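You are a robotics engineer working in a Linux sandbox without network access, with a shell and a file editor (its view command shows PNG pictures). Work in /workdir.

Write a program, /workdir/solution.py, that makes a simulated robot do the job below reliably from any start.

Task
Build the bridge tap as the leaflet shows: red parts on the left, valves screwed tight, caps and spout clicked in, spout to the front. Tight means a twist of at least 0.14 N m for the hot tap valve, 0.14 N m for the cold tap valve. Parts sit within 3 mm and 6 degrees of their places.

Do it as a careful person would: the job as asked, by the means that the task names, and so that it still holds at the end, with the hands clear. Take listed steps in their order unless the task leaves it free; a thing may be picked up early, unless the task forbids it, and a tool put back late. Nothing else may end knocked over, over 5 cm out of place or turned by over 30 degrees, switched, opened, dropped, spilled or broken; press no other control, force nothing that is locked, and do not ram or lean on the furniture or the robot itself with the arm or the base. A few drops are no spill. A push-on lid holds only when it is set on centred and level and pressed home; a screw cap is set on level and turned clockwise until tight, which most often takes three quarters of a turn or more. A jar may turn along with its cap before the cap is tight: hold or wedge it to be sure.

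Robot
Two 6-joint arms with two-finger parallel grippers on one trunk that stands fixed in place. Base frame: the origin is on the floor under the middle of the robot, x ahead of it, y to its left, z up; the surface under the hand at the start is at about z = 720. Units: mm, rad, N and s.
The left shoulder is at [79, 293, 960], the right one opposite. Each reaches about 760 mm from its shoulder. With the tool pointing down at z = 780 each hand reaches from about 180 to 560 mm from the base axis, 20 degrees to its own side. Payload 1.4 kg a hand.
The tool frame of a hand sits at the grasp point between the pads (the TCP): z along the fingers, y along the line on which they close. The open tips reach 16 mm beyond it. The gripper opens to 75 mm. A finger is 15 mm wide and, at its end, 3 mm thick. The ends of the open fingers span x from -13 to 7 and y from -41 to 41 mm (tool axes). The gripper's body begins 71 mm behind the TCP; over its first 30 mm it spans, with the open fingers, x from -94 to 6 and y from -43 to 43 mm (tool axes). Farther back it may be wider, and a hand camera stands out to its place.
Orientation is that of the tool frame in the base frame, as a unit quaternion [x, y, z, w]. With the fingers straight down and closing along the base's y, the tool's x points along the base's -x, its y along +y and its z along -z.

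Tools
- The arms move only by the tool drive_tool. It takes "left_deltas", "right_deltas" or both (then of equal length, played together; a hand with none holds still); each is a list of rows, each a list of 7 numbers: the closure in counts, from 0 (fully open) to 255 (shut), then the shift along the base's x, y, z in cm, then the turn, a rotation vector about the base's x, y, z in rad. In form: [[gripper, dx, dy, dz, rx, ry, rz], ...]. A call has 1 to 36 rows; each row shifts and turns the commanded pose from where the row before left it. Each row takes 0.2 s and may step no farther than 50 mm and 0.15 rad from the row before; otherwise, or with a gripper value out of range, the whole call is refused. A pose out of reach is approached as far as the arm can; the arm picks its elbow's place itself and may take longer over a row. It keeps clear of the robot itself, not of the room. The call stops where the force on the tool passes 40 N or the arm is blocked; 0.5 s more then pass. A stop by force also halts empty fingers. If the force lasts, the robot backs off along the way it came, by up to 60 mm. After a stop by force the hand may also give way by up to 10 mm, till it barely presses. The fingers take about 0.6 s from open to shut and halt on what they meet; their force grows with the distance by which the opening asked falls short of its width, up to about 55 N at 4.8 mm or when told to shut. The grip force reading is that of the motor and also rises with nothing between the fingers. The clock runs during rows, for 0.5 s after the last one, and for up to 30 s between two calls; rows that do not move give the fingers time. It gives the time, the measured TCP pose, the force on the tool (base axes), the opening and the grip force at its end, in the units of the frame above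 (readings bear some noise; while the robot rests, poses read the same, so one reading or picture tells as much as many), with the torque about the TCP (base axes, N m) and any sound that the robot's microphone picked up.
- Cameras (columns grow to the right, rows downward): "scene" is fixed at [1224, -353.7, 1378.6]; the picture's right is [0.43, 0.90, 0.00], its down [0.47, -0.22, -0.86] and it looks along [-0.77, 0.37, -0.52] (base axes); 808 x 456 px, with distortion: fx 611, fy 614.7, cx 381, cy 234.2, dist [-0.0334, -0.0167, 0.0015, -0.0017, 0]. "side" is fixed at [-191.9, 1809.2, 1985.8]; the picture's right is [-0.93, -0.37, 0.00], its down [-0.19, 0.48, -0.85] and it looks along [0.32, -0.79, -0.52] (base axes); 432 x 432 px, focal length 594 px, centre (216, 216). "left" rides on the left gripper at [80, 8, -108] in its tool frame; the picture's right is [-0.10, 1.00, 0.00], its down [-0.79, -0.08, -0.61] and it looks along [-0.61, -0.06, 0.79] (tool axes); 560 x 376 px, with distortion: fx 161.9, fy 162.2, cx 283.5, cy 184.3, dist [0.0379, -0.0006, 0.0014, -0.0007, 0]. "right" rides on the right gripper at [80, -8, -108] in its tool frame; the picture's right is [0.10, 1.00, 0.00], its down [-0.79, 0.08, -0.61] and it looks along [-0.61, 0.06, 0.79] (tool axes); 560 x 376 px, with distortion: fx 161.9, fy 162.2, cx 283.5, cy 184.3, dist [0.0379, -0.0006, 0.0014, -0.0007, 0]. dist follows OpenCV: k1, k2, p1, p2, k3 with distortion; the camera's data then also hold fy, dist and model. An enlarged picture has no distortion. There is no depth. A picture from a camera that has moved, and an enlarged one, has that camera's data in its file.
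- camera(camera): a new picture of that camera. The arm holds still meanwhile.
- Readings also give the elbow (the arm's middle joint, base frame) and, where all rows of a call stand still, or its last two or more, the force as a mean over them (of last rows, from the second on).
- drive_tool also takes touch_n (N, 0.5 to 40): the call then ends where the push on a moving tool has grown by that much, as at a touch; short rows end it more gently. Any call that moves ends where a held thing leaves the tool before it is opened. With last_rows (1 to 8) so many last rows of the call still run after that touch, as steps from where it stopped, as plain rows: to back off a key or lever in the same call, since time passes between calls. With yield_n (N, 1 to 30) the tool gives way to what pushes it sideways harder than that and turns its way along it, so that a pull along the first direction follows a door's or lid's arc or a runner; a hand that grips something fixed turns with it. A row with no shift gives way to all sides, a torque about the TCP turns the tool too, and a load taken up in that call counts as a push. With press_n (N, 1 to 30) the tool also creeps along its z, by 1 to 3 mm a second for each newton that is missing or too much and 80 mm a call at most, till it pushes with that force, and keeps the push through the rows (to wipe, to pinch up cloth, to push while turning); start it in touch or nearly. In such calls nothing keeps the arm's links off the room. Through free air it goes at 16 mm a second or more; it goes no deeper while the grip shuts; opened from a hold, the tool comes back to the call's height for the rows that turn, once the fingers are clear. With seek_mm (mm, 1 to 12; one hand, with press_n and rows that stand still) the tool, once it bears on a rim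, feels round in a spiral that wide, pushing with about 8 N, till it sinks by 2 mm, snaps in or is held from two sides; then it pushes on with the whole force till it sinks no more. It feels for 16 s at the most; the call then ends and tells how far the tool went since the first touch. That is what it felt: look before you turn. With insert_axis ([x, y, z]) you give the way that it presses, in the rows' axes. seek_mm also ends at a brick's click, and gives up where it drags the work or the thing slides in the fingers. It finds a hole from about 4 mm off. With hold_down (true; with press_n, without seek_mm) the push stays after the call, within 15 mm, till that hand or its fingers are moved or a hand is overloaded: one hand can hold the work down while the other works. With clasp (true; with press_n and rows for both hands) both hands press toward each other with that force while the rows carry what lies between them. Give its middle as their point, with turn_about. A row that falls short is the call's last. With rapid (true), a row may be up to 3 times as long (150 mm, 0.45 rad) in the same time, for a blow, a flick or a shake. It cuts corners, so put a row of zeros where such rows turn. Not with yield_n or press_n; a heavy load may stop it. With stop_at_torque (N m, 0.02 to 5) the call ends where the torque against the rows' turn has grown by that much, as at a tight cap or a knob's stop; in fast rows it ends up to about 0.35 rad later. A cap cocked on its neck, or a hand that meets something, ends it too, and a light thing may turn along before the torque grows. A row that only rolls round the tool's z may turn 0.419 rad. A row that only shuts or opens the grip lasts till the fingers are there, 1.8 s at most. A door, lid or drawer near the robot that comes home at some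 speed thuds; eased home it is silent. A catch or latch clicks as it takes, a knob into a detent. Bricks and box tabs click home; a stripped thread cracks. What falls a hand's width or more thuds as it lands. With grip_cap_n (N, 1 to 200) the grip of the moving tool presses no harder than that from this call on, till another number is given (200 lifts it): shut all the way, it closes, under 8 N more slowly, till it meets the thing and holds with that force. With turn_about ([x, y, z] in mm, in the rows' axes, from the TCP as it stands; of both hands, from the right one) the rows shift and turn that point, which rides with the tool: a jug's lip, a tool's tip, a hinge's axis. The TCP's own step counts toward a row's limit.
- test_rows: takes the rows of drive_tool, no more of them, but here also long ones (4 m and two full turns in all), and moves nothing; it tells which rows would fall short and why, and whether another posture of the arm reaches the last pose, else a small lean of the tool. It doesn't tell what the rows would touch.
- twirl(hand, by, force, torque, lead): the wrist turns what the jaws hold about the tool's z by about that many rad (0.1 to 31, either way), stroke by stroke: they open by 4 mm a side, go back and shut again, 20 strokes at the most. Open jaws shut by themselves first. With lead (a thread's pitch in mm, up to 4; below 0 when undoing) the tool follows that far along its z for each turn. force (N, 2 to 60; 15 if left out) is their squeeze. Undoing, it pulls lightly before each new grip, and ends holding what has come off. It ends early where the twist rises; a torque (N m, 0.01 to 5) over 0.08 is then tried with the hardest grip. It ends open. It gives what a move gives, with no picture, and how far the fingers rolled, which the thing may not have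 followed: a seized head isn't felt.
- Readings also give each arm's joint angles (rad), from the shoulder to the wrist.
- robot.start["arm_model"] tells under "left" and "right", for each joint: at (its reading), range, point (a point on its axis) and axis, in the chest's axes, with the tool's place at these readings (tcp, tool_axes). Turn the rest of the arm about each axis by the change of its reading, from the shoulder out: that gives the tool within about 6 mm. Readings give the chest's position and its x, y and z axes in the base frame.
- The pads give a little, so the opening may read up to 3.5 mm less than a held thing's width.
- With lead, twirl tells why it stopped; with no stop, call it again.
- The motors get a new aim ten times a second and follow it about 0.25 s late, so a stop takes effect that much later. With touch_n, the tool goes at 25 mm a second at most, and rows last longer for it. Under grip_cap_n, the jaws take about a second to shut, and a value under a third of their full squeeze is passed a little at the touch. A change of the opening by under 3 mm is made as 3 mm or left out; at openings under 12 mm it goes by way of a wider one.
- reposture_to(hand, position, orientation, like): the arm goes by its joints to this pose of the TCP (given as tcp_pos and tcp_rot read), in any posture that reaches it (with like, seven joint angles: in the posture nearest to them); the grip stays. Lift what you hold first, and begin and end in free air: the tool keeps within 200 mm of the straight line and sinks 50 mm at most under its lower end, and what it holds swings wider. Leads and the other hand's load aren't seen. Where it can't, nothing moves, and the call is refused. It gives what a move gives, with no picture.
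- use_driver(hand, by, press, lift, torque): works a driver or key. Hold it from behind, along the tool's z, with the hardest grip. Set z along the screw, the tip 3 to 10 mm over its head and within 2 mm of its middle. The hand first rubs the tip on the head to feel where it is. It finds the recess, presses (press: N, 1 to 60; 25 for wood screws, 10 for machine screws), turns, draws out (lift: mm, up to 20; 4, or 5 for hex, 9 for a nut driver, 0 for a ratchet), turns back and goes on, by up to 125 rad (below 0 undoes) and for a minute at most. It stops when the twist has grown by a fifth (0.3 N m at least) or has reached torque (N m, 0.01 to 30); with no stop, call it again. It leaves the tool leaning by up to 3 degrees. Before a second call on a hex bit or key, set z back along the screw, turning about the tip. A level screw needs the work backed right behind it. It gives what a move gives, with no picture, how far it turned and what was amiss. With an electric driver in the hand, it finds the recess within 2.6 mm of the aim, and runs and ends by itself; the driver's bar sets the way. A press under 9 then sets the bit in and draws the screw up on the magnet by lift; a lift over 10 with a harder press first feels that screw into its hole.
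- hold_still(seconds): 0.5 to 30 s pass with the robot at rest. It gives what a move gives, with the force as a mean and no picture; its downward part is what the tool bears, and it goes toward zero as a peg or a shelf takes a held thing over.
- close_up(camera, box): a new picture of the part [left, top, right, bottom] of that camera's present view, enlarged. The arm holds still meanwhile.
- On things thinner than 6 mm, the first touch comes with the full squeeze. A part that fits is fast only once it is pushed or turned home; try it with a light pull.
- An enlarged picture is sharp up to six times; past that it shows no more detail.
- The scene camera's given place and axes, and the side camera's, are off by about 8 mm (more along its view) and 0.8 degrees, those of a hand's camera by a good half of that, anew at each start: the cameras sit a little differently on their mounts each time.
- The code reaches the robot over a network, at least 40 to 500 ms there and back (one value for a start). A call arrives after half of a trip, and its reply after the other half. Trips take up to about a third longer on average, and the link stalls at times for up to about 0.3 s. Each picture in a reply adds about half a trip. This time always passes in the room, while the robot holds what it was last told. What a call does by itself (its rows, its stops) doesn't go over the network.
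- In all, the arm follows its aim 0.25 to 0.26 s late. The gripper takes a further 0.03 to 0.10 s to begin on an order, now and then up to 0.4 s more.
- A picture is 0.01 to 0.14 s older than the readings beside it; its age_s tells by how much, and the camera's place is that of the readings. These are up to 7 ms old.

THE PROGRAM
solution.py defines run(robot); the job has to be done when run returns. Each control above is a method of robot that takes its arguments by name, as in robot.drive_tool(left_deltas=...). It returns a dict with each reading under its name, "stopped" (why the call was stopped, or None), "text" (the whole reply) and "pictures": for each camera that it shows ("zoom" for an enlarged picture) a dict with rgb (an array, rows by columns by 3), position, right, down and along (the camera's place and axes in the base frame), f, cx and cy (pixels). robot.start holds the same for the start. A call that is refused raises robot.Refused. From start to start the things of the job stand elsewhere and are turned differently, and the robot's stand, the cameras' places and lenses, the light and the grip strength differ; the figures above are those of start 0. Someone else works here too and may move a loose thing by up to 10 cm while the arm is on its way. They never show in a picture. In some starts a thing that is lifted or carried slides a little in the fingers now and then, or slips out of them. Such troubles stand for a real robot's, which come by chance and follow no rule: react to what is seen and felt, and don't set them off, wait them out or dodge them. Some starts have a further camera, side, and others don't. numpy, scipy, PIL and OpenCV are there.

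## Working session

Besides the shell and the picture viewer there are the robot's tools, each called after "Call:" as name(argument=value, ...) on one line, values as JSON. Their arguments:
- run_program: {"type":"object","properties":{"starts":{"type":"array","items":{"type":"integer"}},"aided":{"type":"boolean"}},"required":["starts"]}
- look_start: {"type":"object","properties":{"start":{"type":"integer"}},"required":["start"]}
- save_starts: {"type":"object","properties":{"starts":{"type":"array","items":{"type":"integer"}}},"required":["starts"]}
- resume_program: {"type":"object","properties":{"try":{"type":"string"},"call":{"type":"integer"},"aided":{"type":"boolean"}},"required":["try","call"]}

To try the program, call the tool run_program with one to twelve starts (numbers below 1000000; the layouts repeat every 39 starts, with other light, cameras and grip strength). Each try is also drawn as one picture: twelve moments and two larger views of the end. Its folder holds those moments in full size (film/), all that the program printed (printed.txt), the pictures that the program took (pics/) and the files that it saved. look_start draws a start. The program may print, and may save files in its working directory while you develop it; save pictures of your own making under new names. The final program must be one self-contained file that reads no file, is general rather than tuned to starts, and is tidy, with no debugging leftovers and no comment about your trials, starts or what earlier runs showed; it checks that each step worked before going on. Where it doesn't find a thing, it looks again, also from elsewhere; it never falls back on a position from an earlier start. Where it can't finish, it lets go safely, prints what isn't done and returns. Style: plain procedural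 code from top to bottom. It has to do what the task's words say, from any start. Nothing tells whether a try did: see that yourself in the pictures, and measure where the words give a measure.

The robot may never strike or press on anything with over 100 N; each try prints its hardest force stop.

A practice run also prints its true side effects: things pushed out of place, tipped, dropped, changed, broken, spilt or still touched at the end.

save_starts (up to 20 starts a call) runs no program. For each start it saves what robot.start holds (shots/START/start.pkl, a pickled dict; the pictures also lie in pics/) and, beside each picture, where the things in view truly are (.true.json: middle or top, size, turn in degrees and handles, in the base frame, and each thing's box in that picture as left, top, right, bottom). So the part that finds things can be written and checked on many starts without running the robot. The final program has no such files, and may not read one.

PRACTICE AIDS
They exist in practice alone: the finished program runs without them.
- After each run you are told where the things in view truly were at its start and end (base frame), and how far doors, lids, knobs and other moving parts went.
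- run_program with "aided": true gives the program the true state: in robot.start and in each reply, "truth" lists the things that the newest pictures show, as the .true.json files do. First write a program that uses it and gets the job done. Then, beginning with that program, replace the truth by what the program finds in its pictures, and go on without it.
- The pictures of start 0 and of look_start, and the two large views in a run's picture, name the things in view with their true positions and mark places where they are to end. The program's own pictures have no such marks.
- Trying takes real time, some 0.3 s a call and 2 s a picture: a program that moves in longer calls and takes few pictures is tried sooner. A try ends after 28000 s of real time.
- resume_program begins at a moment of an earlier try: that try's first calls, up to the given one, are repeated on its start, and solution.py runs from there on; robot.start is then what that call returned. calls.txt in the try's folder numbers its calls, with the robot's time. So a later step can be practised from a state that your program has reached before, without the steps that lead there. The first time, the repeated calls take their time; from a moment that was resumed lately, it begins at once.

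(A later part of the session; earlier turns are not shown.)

```bash
cd /workdir; sed -n 486,620p runs/041_start23/log.txt | grep -v "steer\|glide\|paint" | cut -c1-165
```

```text
[496 1024] #177 seated 0.40 0.42 off [ 0.4  0.1 -2.3] h 3.4 yaw 89.2
[496 1024] MARK hot handle cpu 100
[496 1024] PLAN hot handle -0.80 left  None 0 [0, 11] -0.33 -0.47 0 0
[496 1024] travel right [ 270.   -470.    980.73] rows 22 spare 4.00
[497 1030] travel left [554.17  47.4  943.24] rows 20 spare 4.00
[499 1035] #178 hot handle 0.53 [-1.17 -0.15 -3.23]
[503 1040] #179 hot handle 0.45 [-0.52  0.32 -0.02]
[507 1047] gripped hot handle 21.90 22.60
[508 1049] REPLY ['stopped in row 6 (left hand): the held thing left the tool; the commanded pose is now the measured one'] [[-1.1, -0.4, -2.6], [-0.06, -0.04, -0.02
[509 1050] LOST hot handle 0.00
[509 1050] MARK hot handle cpu 100
[509 1050] overlook left [np.float64(316.8994529631584), np.float64(73.43555126840988), np.float64(960.7267255879894)] [256.9  123.44 960.73] 0.17 166.13
[509 1050] travel left [256.9  123.44 960.73] rows 14 spare 4.00
[511 1054] #180 scan [317.  73.]
[512 1054] #181 spot [237.   3.]: cap -76 T90 [233.   3. 723.]
[512 1054] overlook left [np.float64(556.8994529631584), np.float64(73.43555126840988), np.float64(960.7267255879894)] [436.9   73.44 960.73] 0.34 166.21
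[512 1054] travel left [436.9   73.44 960.73] rows 11 spare 4.00
[514 1059] #182 scan [557.  73.]
[515 1059] #183 spot [657. 211.]: cap -46 T87 [611. 190. 740.]
[516 1059] #184 spot [541. 207.]: handle -38 T0 [558. 204. 730.]
[517 1059] #185 spot [635. 157.]: cap -38 T90 [637. 154. 741.]
[517 1059] overlook left [np.float64(316.8994529631584), np.float64(323.4355512684099), np.float64(960.7267255879894)] [286.9  273.44 960.73] 0.00 164.91
[517 1059] travel left [286.9  273.44 960.73] rows 11 spare 4.00
[519 1066] #186 scan [317. 323.]
[520 1066] #187 spot [377. 351.]: bush -31 T78 [394. 330. 723.]
[520 1066] overlook left [np.float64(556.8994529631584), np.float64(323.4355512684099), np.float64(960.7267255879894)] [466.9  373.44 960.73] 0.34 168.91
[520 1066] travel left [466.9  373.44 960.73] rows 9 spare 4.00
[522 1071] #188 scan [557. 323.]
[523 1071] #189 spot [655. 267.]: cap -30 T88 [651. 280. 741.]
[524 1071] #190 spot [537. 207.]: cap -31 T90 [562. 212. 741.]
[525 1071] #191 spot [659. 209.]: cap -54 T92 [657. 222. 741.]
[525 1071] overlook right [np.float64(316.8994529631584), np.float64(-166.56444873159012), np.float64(960.7267255879894)] [ 256.9  -116.56  960.73] 0.00 165.64
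[525 1071] travel left [270.   470.   980.73] rows 10 spare 4.00
[526 1078] travel right [ 256.9  -116.56  960.73] rows 23 spare 4.00
[528 1084] #192 scan [ 317. -167.]
[529 1084] #193 spot [ 311. -287.]: handle 89 T0 [ 316. -292.  715.]
[529 1084] overlook right [np.float64(556.8994529631584), np.float64(-166.56444873159012), np.float64(960.7267255879894)] [ 436.9  -166.56  960.73] 0.34 167.53
[529 1084] travel right [ 436.9  -166.56  960.73] rows 8 spare 4.00
[531 1088] #194 scan [ 557. -167.]
[531 1088] overlook right [np.float64(316.8994529631584), np.float64(-416.5644487315901), np.float64(960.7267255879894)] [ 256.9  -466.56  960.73] 0.17 167.75
[531 1088] travel right [ 256.9  -466.56  960.73] rows 18 spare 4.00
[533 1094] #195 scan [ 317. -417.]
[534 1094] #196 spot [ 311. -301.]: handle 72 T0 [ 316. -295.  714.]
[534 1094] overlook right [np.float64(556.8994529631584), np.float64(-416.5644487315901), np.float64(960.7267255879894)] [ 436.9  -416.56  960.73] 0.51 168.09
[534 1094] travel right [ 436.9  -416.56  960.73] rows 8 spare 4.00
[536 1098] #197 scan [ 557. -417.]
[537 1098] #198 spot [ 661. -509.]: cap 2 T0 [ 709. -525.  711.]
[537 1098] SURVEY hot handle? cold handle150:315,-290,723,T0 hot cap112:414,-237,735,T0 cold cap113:395,-292,735,T0 bush128:432,171,748,T0 spout93:616,228,746,T90
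[537 1098] overlook left [np.float64(216.8994529631584), np.float64(-26.56444873159012), np.float64(960.7267255879894)] [246.9   23.44 960.73] 0.00 151.84
[537 1098] travel right [ 270.   -470.    980.73] rows 8 spare 4.00
[538 1102] travel left [246.9   23.44 960.73] rows 27 spare 4.00
[540 1109] #199 scan [217.  83.]
[541 1109] #200 spot [165. -77.]: bush 3 T86 [186. -66. 726.]
[541 1109] overlook left [np.float64(406.8994529631584), np.float64(-26.56444873159012), np.float64(960.7267255879894)] [316.9   23.44 960.73] 0.17 169.12
[541 1109] travel left [316.9   23.44 960.73] rows 4 spare 4.00
[543 1112] #201 scan [407.  83.]
[544 1112] #202 spot [501.  99.]: bush -20 T76 [496. 110. 740.]
[545 1112] #203 spot [499. -35.]: cap -53 T86 [491. -42. 741.]
[545 1112] #204 spot [499. -63.]: cap -54 T86 [491. -42. 741.]
[546 1112] #205 spot [501.  67.]: bush -15 T81 [506.  66. 742.]
[546 1112] overlook left [np.float64(586.8994529631584), np.float64(-26.56444873159012), np.float64(960.7267255879894)] [436.9   23.44 960.73] 0.51 167.42
[546 1112] travel left [436.9   23.44 960.73] rows 5 spare 4.00
[548 1118] #206 scan [587.  83.]
[549 1118] #207 spot [535. -47.]: cap -44 T89 [525. -59. 742.]
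[549 1118] #208 spot [535. -77.]: cap -45 T89 [524. -59. 742.]
[550 1118] #209 spot [509.  95.]: bush -32 T80 [499.  76. 742.]
[550 1118] #210 spot [501.  69.]: bush -24 T80 [500.  67. 741.]
[551 1118] #211 spot [499. -33.]: cap -61 T94 [495. -49. 741.]
[551 1118] #212 spot [499. -65.]: cap -58 T93 [483. -40. 741.]
[552 1118] #213 spot [655. 211.]: handle -18 T0 [673. 198. 731.]
[553 1118] #214 spot [541. 207.]: handle -47 T0 [554. 205. 731.]
[554 1118] #215 spot [635. 159.]: handle -64 T0 [608. 143. 731.]
[554 1118] #216 spot [587.  99.]: bush -4 T81 [556.  69. 743.]
[554 1118] overlook left [np.float64(216.8994529631584), np.float64(193.43555126840988), np.float64(960.7267255879894)] [246.9  243.44 960.73] 0.00 167.59
[554 1118] travel left [246.9  243.44 960.73] rows 12 spare 4.00
[556 1137] #217 scan [217.  83.]
[557 1137] #218 spot [211.   9.]: cap -66 T89 [217.  -2. 723.]
[557 1137] overlook left [np.float64(406.8994529631584), np.float64(193.43555126840988), np.float64(960.7267255879894)] [376.9  193.44 960.73] 0.17 169.72
[557 1137] travel left [376.9  193.44 960.73] rows 8 spare 4.00
[559 1141] #219 scan [407.  83.]
[560 1141] #220 spot [507.  93.]: cap -20 T105 [512.  96. 742.]
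[561 1141] #221 spot [499. -33.]: cap -49 T91 [492. -43. 741.]
[562 1141] #222 spot [525.  49.]: cap -11 T90 [538.  41. 741.]
[563 1141] #223 spot [499. -63.]: cap -47 T83 [493. -45. 740.]
[563 1141] overlook left [np.float64(586.8994529631584), np.float64(193.43555126840988), np.float64(960.7267255879894)] [526.9  193.44 960.73] 0.34 169.48
[563 1141] travel left [526.9  193.44 960.73] rows 11 spare 4.00
[565 1150] #224 scan [587.  83.]
[566 1150] #225 spot [511.  89.]: cap -19 T102 [504.  83. 742.]
[567 1150] #226 spot [525. -57.]: cap -50 T92 [517. -67. 741.]
[568 1150] #227 spot [587.  97.]: bush -42 T92 [603.  91. 747.]
[569 1150] #228 spot [543.  97.]: cap -45 T94 [560. 108. 742.]
[570 1150] #229 spot [623.  91.]: bush -37 T69 [605. 121. 737.]
[571 1150] #230 spot [499. -33.]: cap -45 T96 [501. -38. 741.]
[572 1150] #231 spot [631. 151.]: shroud -2 T100 [601. 134. 750.]
[573 1150] #232 spot [537. 205.]: shroud -38 T93 [544. 227. 747.]
[574 1150] #233 spot [659. 207.]: shroud 8 T89 [634. 203. 748.]
[575 1150] #234 spot [685. -55.]: shroud 36 T47 [674. -69. 723.]
[575 1150] overlook left [np.float64(216.8994529631584), np.float64(243.43555126840988), np.float64(960.7267255879894)] [246.9  293.44 960.73] 0.00 156.43
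[575 1150] travel left [246.9  293.44 960.73] rows 17 spare 4.00
[577 1169] #235 scan [217. 353.]
[578 1169] #236 spot [161. 501.]: bush 16 T91 [130. 489. 727.]
[578 1169] overlook left [np.float64(406.8994529631584), np.float64(243.43555126840988), np.float64(960.7267255879894)] [346.9  293.44 960.73] 0.17 170.31
[578 1169] travel left [346.9  293.44 960.73] rows 6 spare 4.00
[580 1174] #237 scan [407. 353.]
[581 1174] #238 spot [379. 351.]: shroud 1 T99 [392. 352. 750.]
[581 1174] overlook left [np.float64(586.8994529631584), np.float64(243.43555126840988), np.float64(960.7267255879894)] [496.9  293.44 960.73] 0.34 169.71
[581 1174] travel left [496.9  293.44 960.73] rows 9 spare 4.00
[583 1180] #239 scan [587. 353.]
[584 1180] #240 spot [653. 269.]: cap -7 T85 [654. 277. 740.]
[584 1180] #241 spot [655. 209.]: cap -40 T83 [650. 207. 741.]
[585 1180] #242 spot [537. 203.]: cap -44 T180 [558. 213. 743.]
[585 1180] overlook left [np.float64(216.8994529631584), np.float64(463.4355512684099), np.float64(960.7267255879894)] [246.9  413.44 960.73] 0.00 154.30
[585 1180] travel left [246.9  413.44 960.73] rows 11 spare 4.00
[587 1187] #243 scan [217. 353.]
[588 1187] #244 spot [163. 439.]: bush 21 T91 [132. 432. 727.]
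[588 1187] overlook left [np.float64(406.8994529631584), np.float64(463.4355512684099), np.float64(960.7267255879894)] [376.9  413.44 960.73] 0.17 171.09
[588 1187] travel left [376.9  413.44 960.73] rows 7 spare 4.00
[590 1191] #245 scan [407. 353.]
[591 1191] #246 spot [379. 355.]: bush -21 T80 [393. 357. 724.]
[591 1191] overlook left [np.float64(586.8994529631584), np.float64(463.4355512684099), np.float64(960.7267255879894)] [526.9  413.44 960.73] 0.34 170.71
[591 1191] travel left [526.9  413.44 960.73] rows 11 spare 4.00
[593 1197] #247 scan [587. 353.]
[594 1197] #248 spot [657. 265.]: cap -32 T83 [652. 280. 741.]
[594 1197] #249 spot [657. 209.]: handle -52 T0 [675. 204. 731.]
[595 1197] #250 spot [537. 205.]: cap -51 T87 [536. 214. 741.]
[595 1197] overlook right [np.float64(216.8994529631584), np.float64(-286.5644487315901), np.float64(960.7267255879894)] [ 246.9  -286.56  960.73] 0.00 167.68
[595 1197] travel left [270.   470.   980.73] rows 15 spare 4.00
[596 1205] travel right [ 246.9  -286.56  960.73] rows 14 spare 4.00
[598 1210] #251 scan [ 217. -177.]
[599 1210] #252 spot [ 311. -293.]: handle 87 T0 [ 317. -293.  714.]
[599 1210] overlook right [np.float64(406.8994529631584), np.float64(-286.5644487315901), np.float64(960.7267255879894)] [ 376.9  -236.56  960.73] 0.17 170.66
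```

```bash
cd /workdir/dev; cat p_find.py
```

```text
from p_work import *

# ---------------------------------------------------------------- finding the loose parts

BLOCK = BOARD + 22  # the top of the block in which the valves stand
CELL = 2.0  # mm, of the plans drawn from pictures
LIKELY, SURE = 25, 55  # weights of evidence

# The ways in which a part can lie: its lean in degrees, and how many headings are worth trying.
LIES = dict(flange=[(0, 1), (180, 1)], shroud=[(0, 1), (180, 1), (100, 10)], handle=[(0, 6)], valve=[(0, 3), (90, 16)],
            cap=[(0, 1), (180, 1), (90, 8)], bush=[(0, 1), (180, 1), (83, 12)])
LARGE_LIES = dict(body=[(0 * X, BOARD - 7), (np.pi / 2 * Y, TABLE + 5)],
                  spout=[(side * np.pi / 2 * X, BOARD + 3) for side in (1, -1)])


def red_end(view, T, screens):
    """Above 0 where the body's left pillar has the red band: the farther from 0, the surer."""
    ring = np.array([(np.cos(a), np.sin(a), 0) for a in np.arange(24) * np.pi / 12])
    total = 0
    for side in (1, -1):
        band, below = (apply(T, r * ring + [0, 90 * side, z]) for r, z in ((16.3, 58.5), (17.8, 44)))
        shown = in_view(view, band, 2) & ~hidden(moved(KINDS['body']['solids'], T) + screens, band, view['T'][:3, 3])
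        green = sample(tints(view), project(view, np.array([below, band]))[0])[..., 3]
        total += side * (green[0] - green[1])[shown].sum()
    return total


def over_board(points):
    """How far inside the board's edge points are (below 0: outside), across and along it."""
    return BOARD_HALF - np.abs(apply(inv(WORLD['deck']), points)[..., :2] - BOARD_MIDDLE)


def at_height(view, point, height):
    """Where the line of sight to a point meets a height over the deck's top."""
    eye = view['T'][:3, 3]
    return eye + (point - eye) * (WORLD['deck'][2, 3] + height - eye[2]) / (point[..., 2:] - eye[2])


def rested(view, kind, R, point, floor):
    """The pose of a part that rests on a floor, turned by R, with its middle on the line of sight to a point."""
    height = floor - ((kind['skin'] - kind['middle']) @ R[2]).min()
    return pose(at_height(view, point, height) - R @ kind['middle'], R)


def plan_grid(middle, half, cell):
    x, y = np.meshgrid(*(np.arange(m - h, m + h, cell) for m, h in zip(middle, half)), indexing='ij')
    return np.stack([x, y, np.full(x.shape, WORLD['deck'][2, 3] + BOARD + 3)], -1)


def find_spots(view, known, middle, half):
    """Points of a zone where the picture has edges in all directions that no known thing explains, strongest first."""
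    points = plan_grid(middle, half, CELL)
    uv = project(view, points)[0]
    yellow, red, _, green = cv2.split(sample(tints(view), uv))
    tone = sample(np.log(cv2.GaussianBlur(view['rgb'], (0, 0), 1) + 25).mean(2), uv)
    free = in_view(view, points, 3) & ~hidden(known, points.reshape(-1, 3), view['T'][:3, 3]).reshape(tone.shape)
    free &= ~((green > -.07) & (yellow > .2) & (tone < cv2.blur(tone, (15, 15)) - .1))
    free = cv2.erode(free.astype(np.uint8), np.ones((5, 5)))
    plan = cv2.merge([tone, 1.5 * yellow, np.maximum(red, 0)])
    dx, dy = cv2.Sobel(plan, -1, 1, 0, scale=.125), cv2.Sobel(plan, -1, 0, 1, scale=.125)
    weight = free / ((dx * dx + dy * dy).sum(2) + .08 ** 2)
    xx, yy, xy = (cv2.GaussianBlur((a * b).sum(2) * weight, (0, 0), 7 / CELL) for a, b in ((dx, dx), (dy, dy), (dx, dy)))
    busy = cv2.GaussianBlur((xx + yy) / 2 - np.hypot((xx - yy) / 2, xy), (0, 0), 6 / CELL)
    peaks = (busy >= cv2.dilate(busy, np.ones((15, 15)))) & (busy > .06)
    return list(points[peaks][np.argsort(-busy[peaks])])


def guesses(view, sort, spot):
    """The ways in which a part of this sort could rest at a spot: its turn, and the height of its floor."""
    D, edge = WORLD['deck'], over_board(spot).argmin()
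    inside, out = over_board(spot)[edge], D[:3, edge] * np.sign((apply(inv(D), spot)[:2] - BOARD_MIDDLE)[edge])
    on_deck = (np.abs(apply(inv(D), at_height(view, spot, 8))[:2]) < [60, 145]).all()
    floors = [BOARD] * int(inside > -25) + [TABLE] * int(inside < 15) + [0] * int(on_deck)
    for degrees, count in LIES[sort]:
        period = 2 * np.pi / (KINDS[sort]['order'] or 1 if degrees == 0 else 1)
        for yaw in np.arange(count) * period / count:
            R = rot(Z * yaw) @ rot(X * np.radians(degrees))
            for floor in floors + [BLOCK - 20] * (sort == 'valve' and degrees == 0):
                yield R, floor
            for tilt in (.4, .63) if -45 < inside < 20 and degrees % 180 == 0 and sort != 'valve' else ():
                yield rot(np.cross(Z, out) * tilt) @ R, TABLE


def block_under(T):
    return moved([box(-21, 21, -32, 32, -22, -.5, False)], pose(T[:3, 3], WORLD['deck'][:3, :3]))


def judge(view, sort, T, screens):
    """Fits a part that is about at pose T. Gives the weight of evidence, its kind, pose and colour (above 0: red)."""
    kind, large = KINDS[sort], sort not in LIES
    tilt = .1 if large or not is_level(T) else .01
    doubt = [6, 6, 6 if large else 2, tilt, tilt, .15]
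    T, share, _ = fit(kind['solids'], T, [view], doubt, kind['middle'], screens, 14 if large else 7)
    spacing = np.linalg.norm(apply(T, kind['middle']) - view['T'][:3, 3]) / view['f'] * 6
    evidence = spacing * len(outline(kind['solids'], T, view, screens)[0]) * (share - .33)
    yellow, paint = colours(view, kind, T, screens)
    brass = (yellow[paint == 0] > .3).sum() / ((paint == 0).sum() + 1)
    evidence -= 150 * max(0, brass - .25 if sort in ('bush', 'cap') else .45 - brass)
    if sort == 'valve' or sort == 'cap' and T[2, 2] > .5:
        evidence += 30 if abs(paint.sum()) > .04 * len(paint) + 1 else -100
    if sort != 'valve' and not large and over_board(at_height(view, apply(T, kind['middle']), BOARD))[0] < -5 < (T - WORLD['deck'])[0, 3]:
        evidence -= 100
    return evidence / 3 if large else evidence - 25 * (T[2, 2] < .5), sort, T, paint.sum()


def identify(view, spot, known):
    """The small part that best explains what the picture shows at a spot."""
    found = [(-99,)]
    for sort in LIES:
        kind, starts = KINDS[sort], []
        for R, floor in guesses(view, sort, spot):
            T = rested(view, kind, R, spot, floor)
            screens = known + block_under(T) * (floor == BLOCK - 20)
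            for score, T in slide(kind['solids'], T, view, 20, kind['middle'], screens):
                starts.append((score, rested(view, kind, R, apply(T, kind['middle']), floor), floor))
        for _, T, floor in sorted(starts, key=lambda s: -s[0])[:4]:
            found.append(judge(view, sort, T, known + block_under(T) * (floor == BLOCK - 20)))
    return max(found, key=lambda f: f[0])


def guess_large(view, sort, known, middle, half):
    """The poses at which the body or the spout would best cover the brass in a zone of the picture."""
    kind = KINDS[sort]
    brass = cv2.GaussianBlur(np.clip((tints(view)[..., 0] - .27) / .3, 0, 1), (0, 0), 2)
    points = kind['skin'][::len(kind['skin']) // 70] - kind['middle']
    anchor = points[np.linalg.norm(points, axis=1).argmin()]
    grid = plan_grid(middle, half, 7).reshape(-1, 3)
    grid = grid[(sample(brass, project(view, grid[None])[0])[0] > .25) & ~hidden(known, grid, view['T'][:3, 3])]
    found = []
    for lie, floor in LARGE_LIES[sort] if len(grid) else ():
        for yaw in np.arange(0, 2 * np.pi, .13):
            R = rot(Z * yaw) @ rot(lie)
            height = floor + (anchor - kind['skin'] + kind['middle']).dot(R[2]).max()
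            middles = at_height(view, grid, height) - R @ anchor
            score = sample(brass, project(view, middles[:, None] + points @ R.T)[0]).mean(1)
            found.append((score.max(), pose(middles[score.argmax()] - R @ kind['middle'], R)))
    return [T for score, T in sorted(found, key=lambda f: -f[0])[:6] if score > .3]


def find_large(view, sort, known, middle, half):
    kind, found = KINDS[sort], [(-99,)]
    for T in guess_large(view, sort, known, middle, half):
        found += [judge(view, sort, S, known) for _, S in slide(kind['solids'], T, view, 9, kind['middle'], known)]
    return max(found, key=lambda f: f[0])


def middle_of(part):
    return apply(part['T'], part['kind']['middle'])


def loose_parts():
    return [p for p in WORLD['parts'] if not p['seated'] and all(p is not arm['part'] for arm in ARMS.values())]


def note(evidence, sort, T, paint):
    """Enters a find in the list of parts, in place of a weaker one if need be."""
    kind = KINDS[sort]
    T = levelled(T, kind['middle']) if is_level(T) else T
    rivals = [p for p in loose_parts() if p['T'] is not None and (
        distance(moved(kind['solids'], T), apply(p['T'], p['kind']['skin'])) < -1).mean() > .1
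        or p['T'] is not None and np.linalg.norm(middle_of(p) - apply(T, kind['middle'])) < 15]
    slots = [p for p in loose_parts() if p['sort'] == sort and (sort not in ('cap', 'valve') or p['side'] * paint >= 0)]
    if not slots or any(p['evidence'] > evidence for p in rivals):
        return
    for p in rivals:
        p['T'] = None
    part = min(slots, key=lambda p: -1 if p['T'] is None else p['evidence'])
    if part['T'] is None or part['evidence'] < evidence:
        part.update(T=T, evidence=evidence)
        height = middle_of(part)[2] - WORLD['deck'][2, 3]
        if sort == 'valve' and is_level(T) and abs(height - BLOCK - 14) < 5 or sort == 'spout' and height > BOARD + 15:
            part['rest'] = block_under(T) if sort == 'valve' else rests_under(T)


def rests_under(T):
    low, high = sorted(-np.sign(T[2, 1]) * np.array([10, 24]))
    return moved([box(-16, 16, low, high, 50, 60, False), box(-145, 20, low, high, 138, 148, False)], T)


def is_sure(part):
    return part['T'] is not None and part['evidence'] > SURE


def known_things():
    return things(*[p for p in loose_parts() if not is_sure(p)])


def red_ends(arm, T):
    """Looks closely at both pillars of the body. Gives how surely the red one is on its left, and its bettered pose."""
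    kind = KINDS['body']
    views = [look(arm, apply(T, [(0, y, 0), (0, y, 70)]), 20) for y in (-90, 90)]
    T = fit(kind['solids'], T, views, [3, 3, 3, .03, .03, .03], kind['middle'], views[0]['hand'], 10)[0]
    red = sum(red_end(view, T, view['hand']) for view in views)
    [show(view, [(kind['solids'], T)], 'ends %.1f' % red) for view in views]  # dev
    return red, T


def scan(arm, middle, half, on_deck):
    """Finds the parts in a zone that the hand's camera overlooks."""
    view = look(arm, plan_grid(middle, half, 20).reshape(-1, 3), 10)
    hands = view['hand'] + hand_solids(partner(arm))
    show(view, [(known_things(), np.eye(4))], 'scan %s' % np.round(middle))  # dev
    for part in loose_parts():
        if part['sort'] in LARGE_LIES and not is_sure(part):
            find = find_large(view, part['sort'], hands + deck_block()[:1] + known_things(), middle, half)
            if find[0] > LIKELY:
                show(view, [(part['kind']['solids'], find[2])], 'find %s %.0f %s' % (find[1], find[0], find[2][:3, 3].round()))  # dev
                if part['sort'] == 'body':
                    red, T = red_ends(arm, find[2])
                    find = min(find[0], LIKELY + 15 * abs(red)), 'body', T @ spin(np.pi * (red < 0)), 0
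                note(*find)
    close = None
    for spot in find_spots(view, hands + known_things() + ([] if on_deck else deck_block()), middle, half)[:14]:
        around = spot + 36 * np.r_[np.eye(3), -np.eye(3)[:2]]
        wanted = any(p['sort'] in LIES and not is_sure(p) for p in loose_parts())
        if wanted and not hidden(known_things(), spot[None], view['T'][:3, 3]):
            if close is None or not in_view(close, around).all():
                close = look(arm, around)
            find = identify(close, spot, hands + known_things())
            show(close, [(KINDS[find[1]]['solids'], find[2])] if len(find) > 1 else [], 'spot %s: %s' % (spot[:2].round(), len(find) > 1 and '%s %.0f T%.0f %s' % (find[1], find[0], np.degrees(lean(find[2])), find[2][:3, 3].round())))  # dev
            if find[0] > LIKELY:
                note(*find)


def overlook(arm, points, over):
    """The tool pose, near the point over or short of it, from which most of the points show, and from nearest."""
    gripper = make_gripper(75)
    places = over + np.array(list(itertools.product(np.arange(-360, 41, 30), (-50, 0, 50), (0, 50))))
    poses = np.array([tool_pose(p, share * heading(p - arm['hub']), pitch) for share in (.3, .8)
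                      for pitch in np.arange(7) * .17 for p in places if p[0] > 230])
    scores = comfort(joints(arm, poses))
    usable = np.flatnonzero(scores > -15)
    for k in usable[np.minimum(*room(poses[usable], np.full(len(usable), 75), surroundings())) > 12]:
        own = apply(inv(poses[k]), points)
        shown = (np.abs(pixels(arm, arm['lens'], own) / arm['size'] - .5) < .48).all(1)
        shown &= ~hidden(gripper, own, arm['lens'][:3, 3])
        scores[k] += 100 + 100 * shown.mean() - np.linalg.norm(own - arm['lens'][:3, 3], axis=1).mean() / 12
    log('overlook', arm['hand'], over, poses[scores.argmax()][:3, 3], np.arccos(-poses[scores.argmax()][2, 2]), scores.max())  # dev
    return poses[scores.argmax()] if scores.max() > 0 else None


def survey(wanted, near, thorough=False):
    """Looks over the bench zone by zone, from y = near on, till the wanted parts are surely found."""
    x, y, z = WORLD['deck'][:3, 3]
    zones = [(ahead, side, (150, 160), 0) for side in (-370, -120, 120, 370) for ahead in (-240, 0)]
    if thorough:
        zones = [(ahead, side, (120, 160), aside) for side in (-400, -130, 130, 400) for aside in (-110, 110)
                 for ahead in (-340, -150, 30)]
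    zones.sort(key=lambda zone: (zone[1] * (near - y) <= 0, abs(y + zone[1] - near)))
    for ahead, side, half, aside in zones:
        if not all(is_sure(part) for part in wanted):
            hand, middle = 'left' if side > 0 else 'right', [x + ahead, y + side]
            goal = overlook(ARMS[hand], plan_grid(middle, half, 40).reshape(-1, 3) + 20, [x + ahead, y + side + aside, z + 200])
            if goal is not None:
                arm = take_turn(hand)
                arm['grip'] = 0
                travel(arm, goal)
                scan(arm, middle, half, thorough)
    log('SURVEY', *['%s%s' % (p['name'], '?' if p['T'] is None else '%d:%d,%d,%d,T%d' % (p['evidence'], *middle_of(p), np.degrees(lean(p['T'])))) for p in loose_parts()])  # dev
    return all(is_sure(part) for part in wanted)
```

```bash
cd /workdir; grep -H "LOST\|left the tool" runs/0[34][0-9]_start*/log.txt | cut -c1-150 | tail -40; cat dev/p_arm.py
```

```text
runs/031_start14/log.txt:[489 1202] REPLY ['stopped in row 8 (right hand): the held thing left the tool; the commanded pose is now the measured one'] 
runs/031_start14/log.txt:[490 1203] LOST cold handle 0.00
runs/031_start18/log.txt:[268 566] REPLY ['stopped in row 8 (left hand): the held thing left the tool; the commanded pose is now the measured one'] [[
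runs/031_start18/log.txt:[269 567] LOST body 0.00
runs/031_start18/log.txt:[768 1561] REPLY ['stopped in row 8 (left hand): the held thing left the tool; the commanded pose is now the measured one'] [
runs/031_start18/log.txt:[769 1562] LOST hot handle 0.00
runs/031_start26/log.txt:[442 988] REPLY ['stopped in row 7 (right hand): the held thing left the tool; the commanded pose is now the measured one'] [
runs/031_start26/log.txt:[448 998] LOST hot shroud 0.00
runs/034_start10/log.txt:[303 774] REPLY ['stopped in row 8 (right hand): the held thing left the tool; the commanded pose is now the measured one'] [
runs/034_start10/log.txt:[304 776] LOST cold valve 0.00
runs/034_start18/log.txt:[634 1311] REPLY ['stopped in row 8 (left hand): the held thing left the tool; the commanded pose is now the measured one'] [
runs/034_start18/log.txt:[635 1312] LOST hot handle 0.00
runs/034_start6/log.txt:[736 1507] REPLY ['stopped in row 10 (left hand): the held thing left the tool; the commanded pose is now the measured one'] [
runs/036_start16/log.txt:[418 978] LOST hot shroud 29.60
runs/036_start18/log.txt:[885 1756] REPLY ['stopped in row 7 (right hand): the held thing left the tool; the commanded pose is now the measured one'] 
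runs/036_start18/log.txt:[886 1757] LOST cold handle 0.00
runs/036_start19/log.txt:[441 1006] REPLY ['stopped in row 8 (left hand): the held thing left the tool; the commanded pose is now the measured one'] [
runs/036_start19/log.txt:[443 1014] LOST hot shroud 0.00
runs/036_start19/log.txt:[923 1931] REPLY ['stopped in row 9 (right hand): the held thing left the tool; the commanded pose is now the measured one'] 
runs/036_start19/log.txt:[924 1932] LOST cold handle 0.00
runs/036_start21/log.txt:[299 767] REPLY ['stopped in row 7 (right hand): the held thing left the tool; the commanded pose is now the measured one'] [
runs/036_start21/log.txt:[300 768] LOST cold valve 0.00
runs/036_start32/log.txt:[598 1513] REPLY ['stopped in row 7 (right hand): the held thing left the tool; the commanded pose is now the measured one'] 
runs/036_start32/log.txt:[600 1522] LOST cold handle 0.00
runs/037_start18/log.txt:[80 193] REPLY ['stopped in row 7 (left hand): the held thing left the tool; the commanded pose is now the measured one'] [[-
runs/037_start18/log.txt:[81 194] LOST hot flange 0.00
runs/037_start35/log.txt:[420 952] REPLY ['stopped in row 8 (right hand): the held thing left the tool; the commanded pose is now the measured one'] [
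runs/037_start35/log.txt:[421 953] LOST cold shroud 0.00
runs/037_start9/log.txt:[105 257] REPLY ['stopped in row 6 (right hand): the held thing left the tool; the commanded pose is now the measured one'] [[
runs/037_start9/log.txt:[107 266] LOST cold flange 0.00
runs/037_start9/log.txt:[393 910] REPLY ['stopped in row 6 (right hand): the held thing left the tool; the commanded pose is now the measured one'] [[
runs/037_start9/log.txt:[395 918] LOST cold shroud 0.00
runs/041_start23/log.txt:[134 307] REPLY ['stopped in row 7 (right hand): the held thing left the tool; the commanded pose is now the measured one'] [
runs/041_start23/log.txt:[137 316] LOST body 0.00
runs/041_start23/log.txt:[508 1049] REPLY ['stopped in row 6 (left hand): the held thing left the tool; the commanded pose is now the measured one'] [
runs/041_start23/log.txt:[509 1050] LOST hot handle 0.00
from p_fit import *

# ---------------------------------------------------------------- the arms

# Joints: yaw, shoulder, elbow, wrist pitch, wrist yaw, roll. At zero the upper arm stands up and the tool points down.
LINKS = np.array([[20, 0, 0], [0, 0, 264], [245, 0, 60], [0, 0, -74], [0, 0, 0], [-44, 0, -166.3]])
AXES = np.array([Z, Y, Y, Y, X, Z])
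LOWEST = np.array([-2.58, -1.53, -1.53, -3.10, -1.53, -2.05])
HIGHEST = np.array([2.58, 2.05, 1.48, -.035, 1.53, 2.05])
ZERO = np.array([0, 0, 1, 1, 1, 0]) * np.pi / 2
SIGNS = dict(left=np.array([-1, 1, 1, 1, 1, 1]), right=np.array([1, 1, 1, 1, -1, -1]))
FRICTION = np.array([.009, .0035, .012, .012, .0145, .0135])  # by how much a sliding joint trails its command
LEVERAGE = np.array([0, 5.5e-5, 1.3e-5, 7e-5, 0, 0])  # and how much more for each mm that the hand stands out from it
DROOP = np.array([.0008, .003, .003, .001, -.001, .0008])
STIFFNESS = np.array([80, 80, 80, 10, 10, 10]) * 1000.0
FLIP = np.diag([-1., 1, -1])

ARMS = {}
WORLD = dict(clicked=False, stopped=None)


def forward(arm, q):
    """The tool's pose for these joints, and how its point and turn change with each."""
    R, p, points, axes = np.eye(3), arm['hub'], [], []
    for angle, axis, link in zip(q, AXES, LINKS):
        points.append(p)
        axes.append(R @ axis)
        R = R @ rot(axis * angle)
        p = p + R @ link
    return pose(p, R @ FLIP), np.c_[np.cross(axes, p - np.array(points)), axes].T


def inverse(arm, T):
    """The joints for one pose or many; not a number where the arm is too short."""
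    R = T[..., :3, :3] @ FLIP
    w = T[..., :3, 3] - R @ LINKS[5] - arm['hub']
    yaw = np.arctan2(w[..., 1], w[..., 0])
    c, s = np.cos(yaw)[..., None], np.sin(yaw)[..., None]
    ahead, aside = c * R[..., 0, :] + s * R[..., 1, :], c * R[..., 1, :] - s * R[..., 0, :]
    pitch = wrap(np.arctan2(ahead[..., 2], R[..., 2, 2]) + 1) - 1
    r = np.hypot(w[..., 0], w[..., 1]) - LINKS[0, 0] - LINKS[3, 2] * np.sin(pitch)
    z = w[..., 2] - LINKS[3, 2] * np.cos(pitch)
    upper, fore = LINKS[1, 2], np.linalg.norm(LINKS[2])
    with np.errstate(invalid='ignore'):
        bend = np.arccos((r * r + z * z - upper ** 2 - fore ** 2) / (2 * upper * fore))
    shoulder = np.arctan2(r, z) - np.arctan2(fore * np.sin(bend), upper + fore * np.cos(bend))
    elbow = bend - np.arctan2(LINKS[2, 0], LINKS[2, 2])
    return np.stack([yaw, shoulder, elbow, pitch - shoulder - elbow, -np.arcsin(np.clip(aside[..., 2], -1, 1)),
                     np.arctan2(aside[..., 0], aside[..., 1])], -1)


def listen(reply):
    """Notes whether a part has snapped home, or popped out again."""
    for line in reply['text'].split('\n'):
        for sound in re.findall('snap|click|pop', line.partition('heard')[2]):
            WORLD['clicked'] = sound != 'pop'
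    return reply


def take_readings(reply):
    for hand, arm in ARMS.items():
        q = (np.array(reply[hand + '_joint angles'])[[0, 1, 3, 4, 5, 6]] - ZERO) * SIGNS[hand]
        T, J = forward(arm, q)
        arm['q'] = q + np.linalg.pinv(J[:3]) @ (reply[hand + '_tcp_pos'] - T[:3, 3])
        arm['gap'] = reply[hand + '_finger_gap']
        arm['force'] = np.r_[reply[hand + '_contact_force'], reply[hand + '_torque']]
    WORLD['reply'] = listen(reply)
    return reply


def set_up_arms(robot):
    WORLD['robot'] = robot
    chest = np.array(robot.start['chest position'], float)
    for hand, y in (('left', 300), ('right', -300)):
        ARMS[hand] = dict(hand=hand, hub=chest.round() + [60, y, 0], grip=0, slack=np.zeros((2, 6)), load=None)
    take_readings(robot.start)
    for arm in ARMS.values():
        arm['aim'] = forward(arm, arm['q'])[0]


def send(arm, aims, **options):
    """Plays commanded joint sets, one a row (more rows where a step is too long). Tells whether all were played."""
    rows, last = [], arm['aim']
    for q in aims:
        T = forward(arm, np.clip(q, LOWEST + .005, HIGHEST - .005))[0]
        shift, turn = T[:3, 3] - last[:3, 3], rotvec(T[:3, :3] @ last[:3, :3].T)
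        count = int(max(np.linalg.norm(shift) / 49, np.linalg.norm(turn) / .147)) + 1
        rows += [[arm['grip']] + (np.r_[shift / 10, turn] / count).tolist()] * count
        last = T
    arm['aim'] = last
    for part in np.array_split(rows, (len(rows) + 35) // 36):
        part = [[int(row[0])] + row[1:].tolist() for row in part]
        reply = take_readings(WORLD['robot'].drive_tool(**{arm['hand'] + '_deltas': part}, **options))
        WORLD['stopped'] = reply['stopped']
        if reply['stopped'] or 'out of reach' in reply['text']:
            regain(arm)
            return False
    return True


def regain(arm):
    """After a stop or a row that fell short, gives the arm a known command again."""
    T = forward(arm, np.clip(at_rest(arm, arm['q']), LOWEST + .005, HIGHEST - .005))[0]
    try:
        reply = take_readings(WORLD['robot'].reposture_to(
            hand=arm['hand'], position=T[:3, 3].tolist(), orientation=Rotation.from_matrix(T[:3, :3]).as_quat().tolist(),
            like=list(WORLD['reply'][arm['hand'] + '_joint angles'])))
        arm['aim'] = forward(arm, arm['q'])[0] if reply['stopped'] else T
    except WORLD['robot'].Refused:
        arm['aim'] = forward(arm, arm['q'])[0]


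def command(arm, q, side=0, push=np.zeros(6)):
    """What to command so that the joints come to q, each sliding to the given side (0: at rest) against its friction,
    while the tool bears its load and puts a force and torque (N, N mm) on the work."""
    T, J = forward(arm, q)
    load = np.zeros(6)
    if arm['load']:
        weight, centre = arm['load']
        load = weight * J.T @ np.r_[Z, np.cross(T[:3, :3] @ centre, Z)] / STIFFNESS
    levers = J.T @ np.r_[Z, np.cross(T[:3, :3] @ [-44, 0, -110], Z)]
    band = FRICTION + LEVERAGE * np.abs(levers) + .06 * np.abs(load) + (arm['slack'][0] - arm['slack'][1]) / 2
    return q - DROOP + arm['slack'].mean(0) + side * band + load + J.T @ push / STIFFNESS


def at_rest(arm, q):
    """The command that leaves the joints at q. Under a load it lets friction bear a share, to stay near the tool."""
    lead = np.linalg.norm((forward(arm, command(arm, q))[0] - forward(arm, q)[0])[:3, 3])
    return command(arm, q, np.clip((lead - 35) / 30, 0, .75) * np.array([0, 1, .4, .5, 0, 0]))


def follow(arm, path, learn=True, push=np.zeros(6), **options):
    """Takes the joints through a path, and learns their friction from where they end."""
    if not np.isfinite(path).all():
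        return False
    side, last, aims = np.zeros(6), arm['q'], []
    for q in path:
        side = np.clip(side + (q - last) / .0012, -1, 1)
        aims.append(command(arm, q, side, push))
        last = q
    before = arm['q']  # dev
    done = send(arm, aims + aims[-1:] * 2 + [at_rest(arm, last)], **options)
    trace(arm, before, last, side, aims[-1], learn, len(aims))  # dev
    if done and learn:
        miss = np.clip(last - arm['q'], -.012, .012) * .2
        arm['slack'] = np.clip(arm['slack'] + miss * np.array([side > .99, side < -.99]), -.012, .012)
    return done


def eased(count):
    t = np.arange(1, count + 1) / count
    return t * t * (3 - 2 * t)
```

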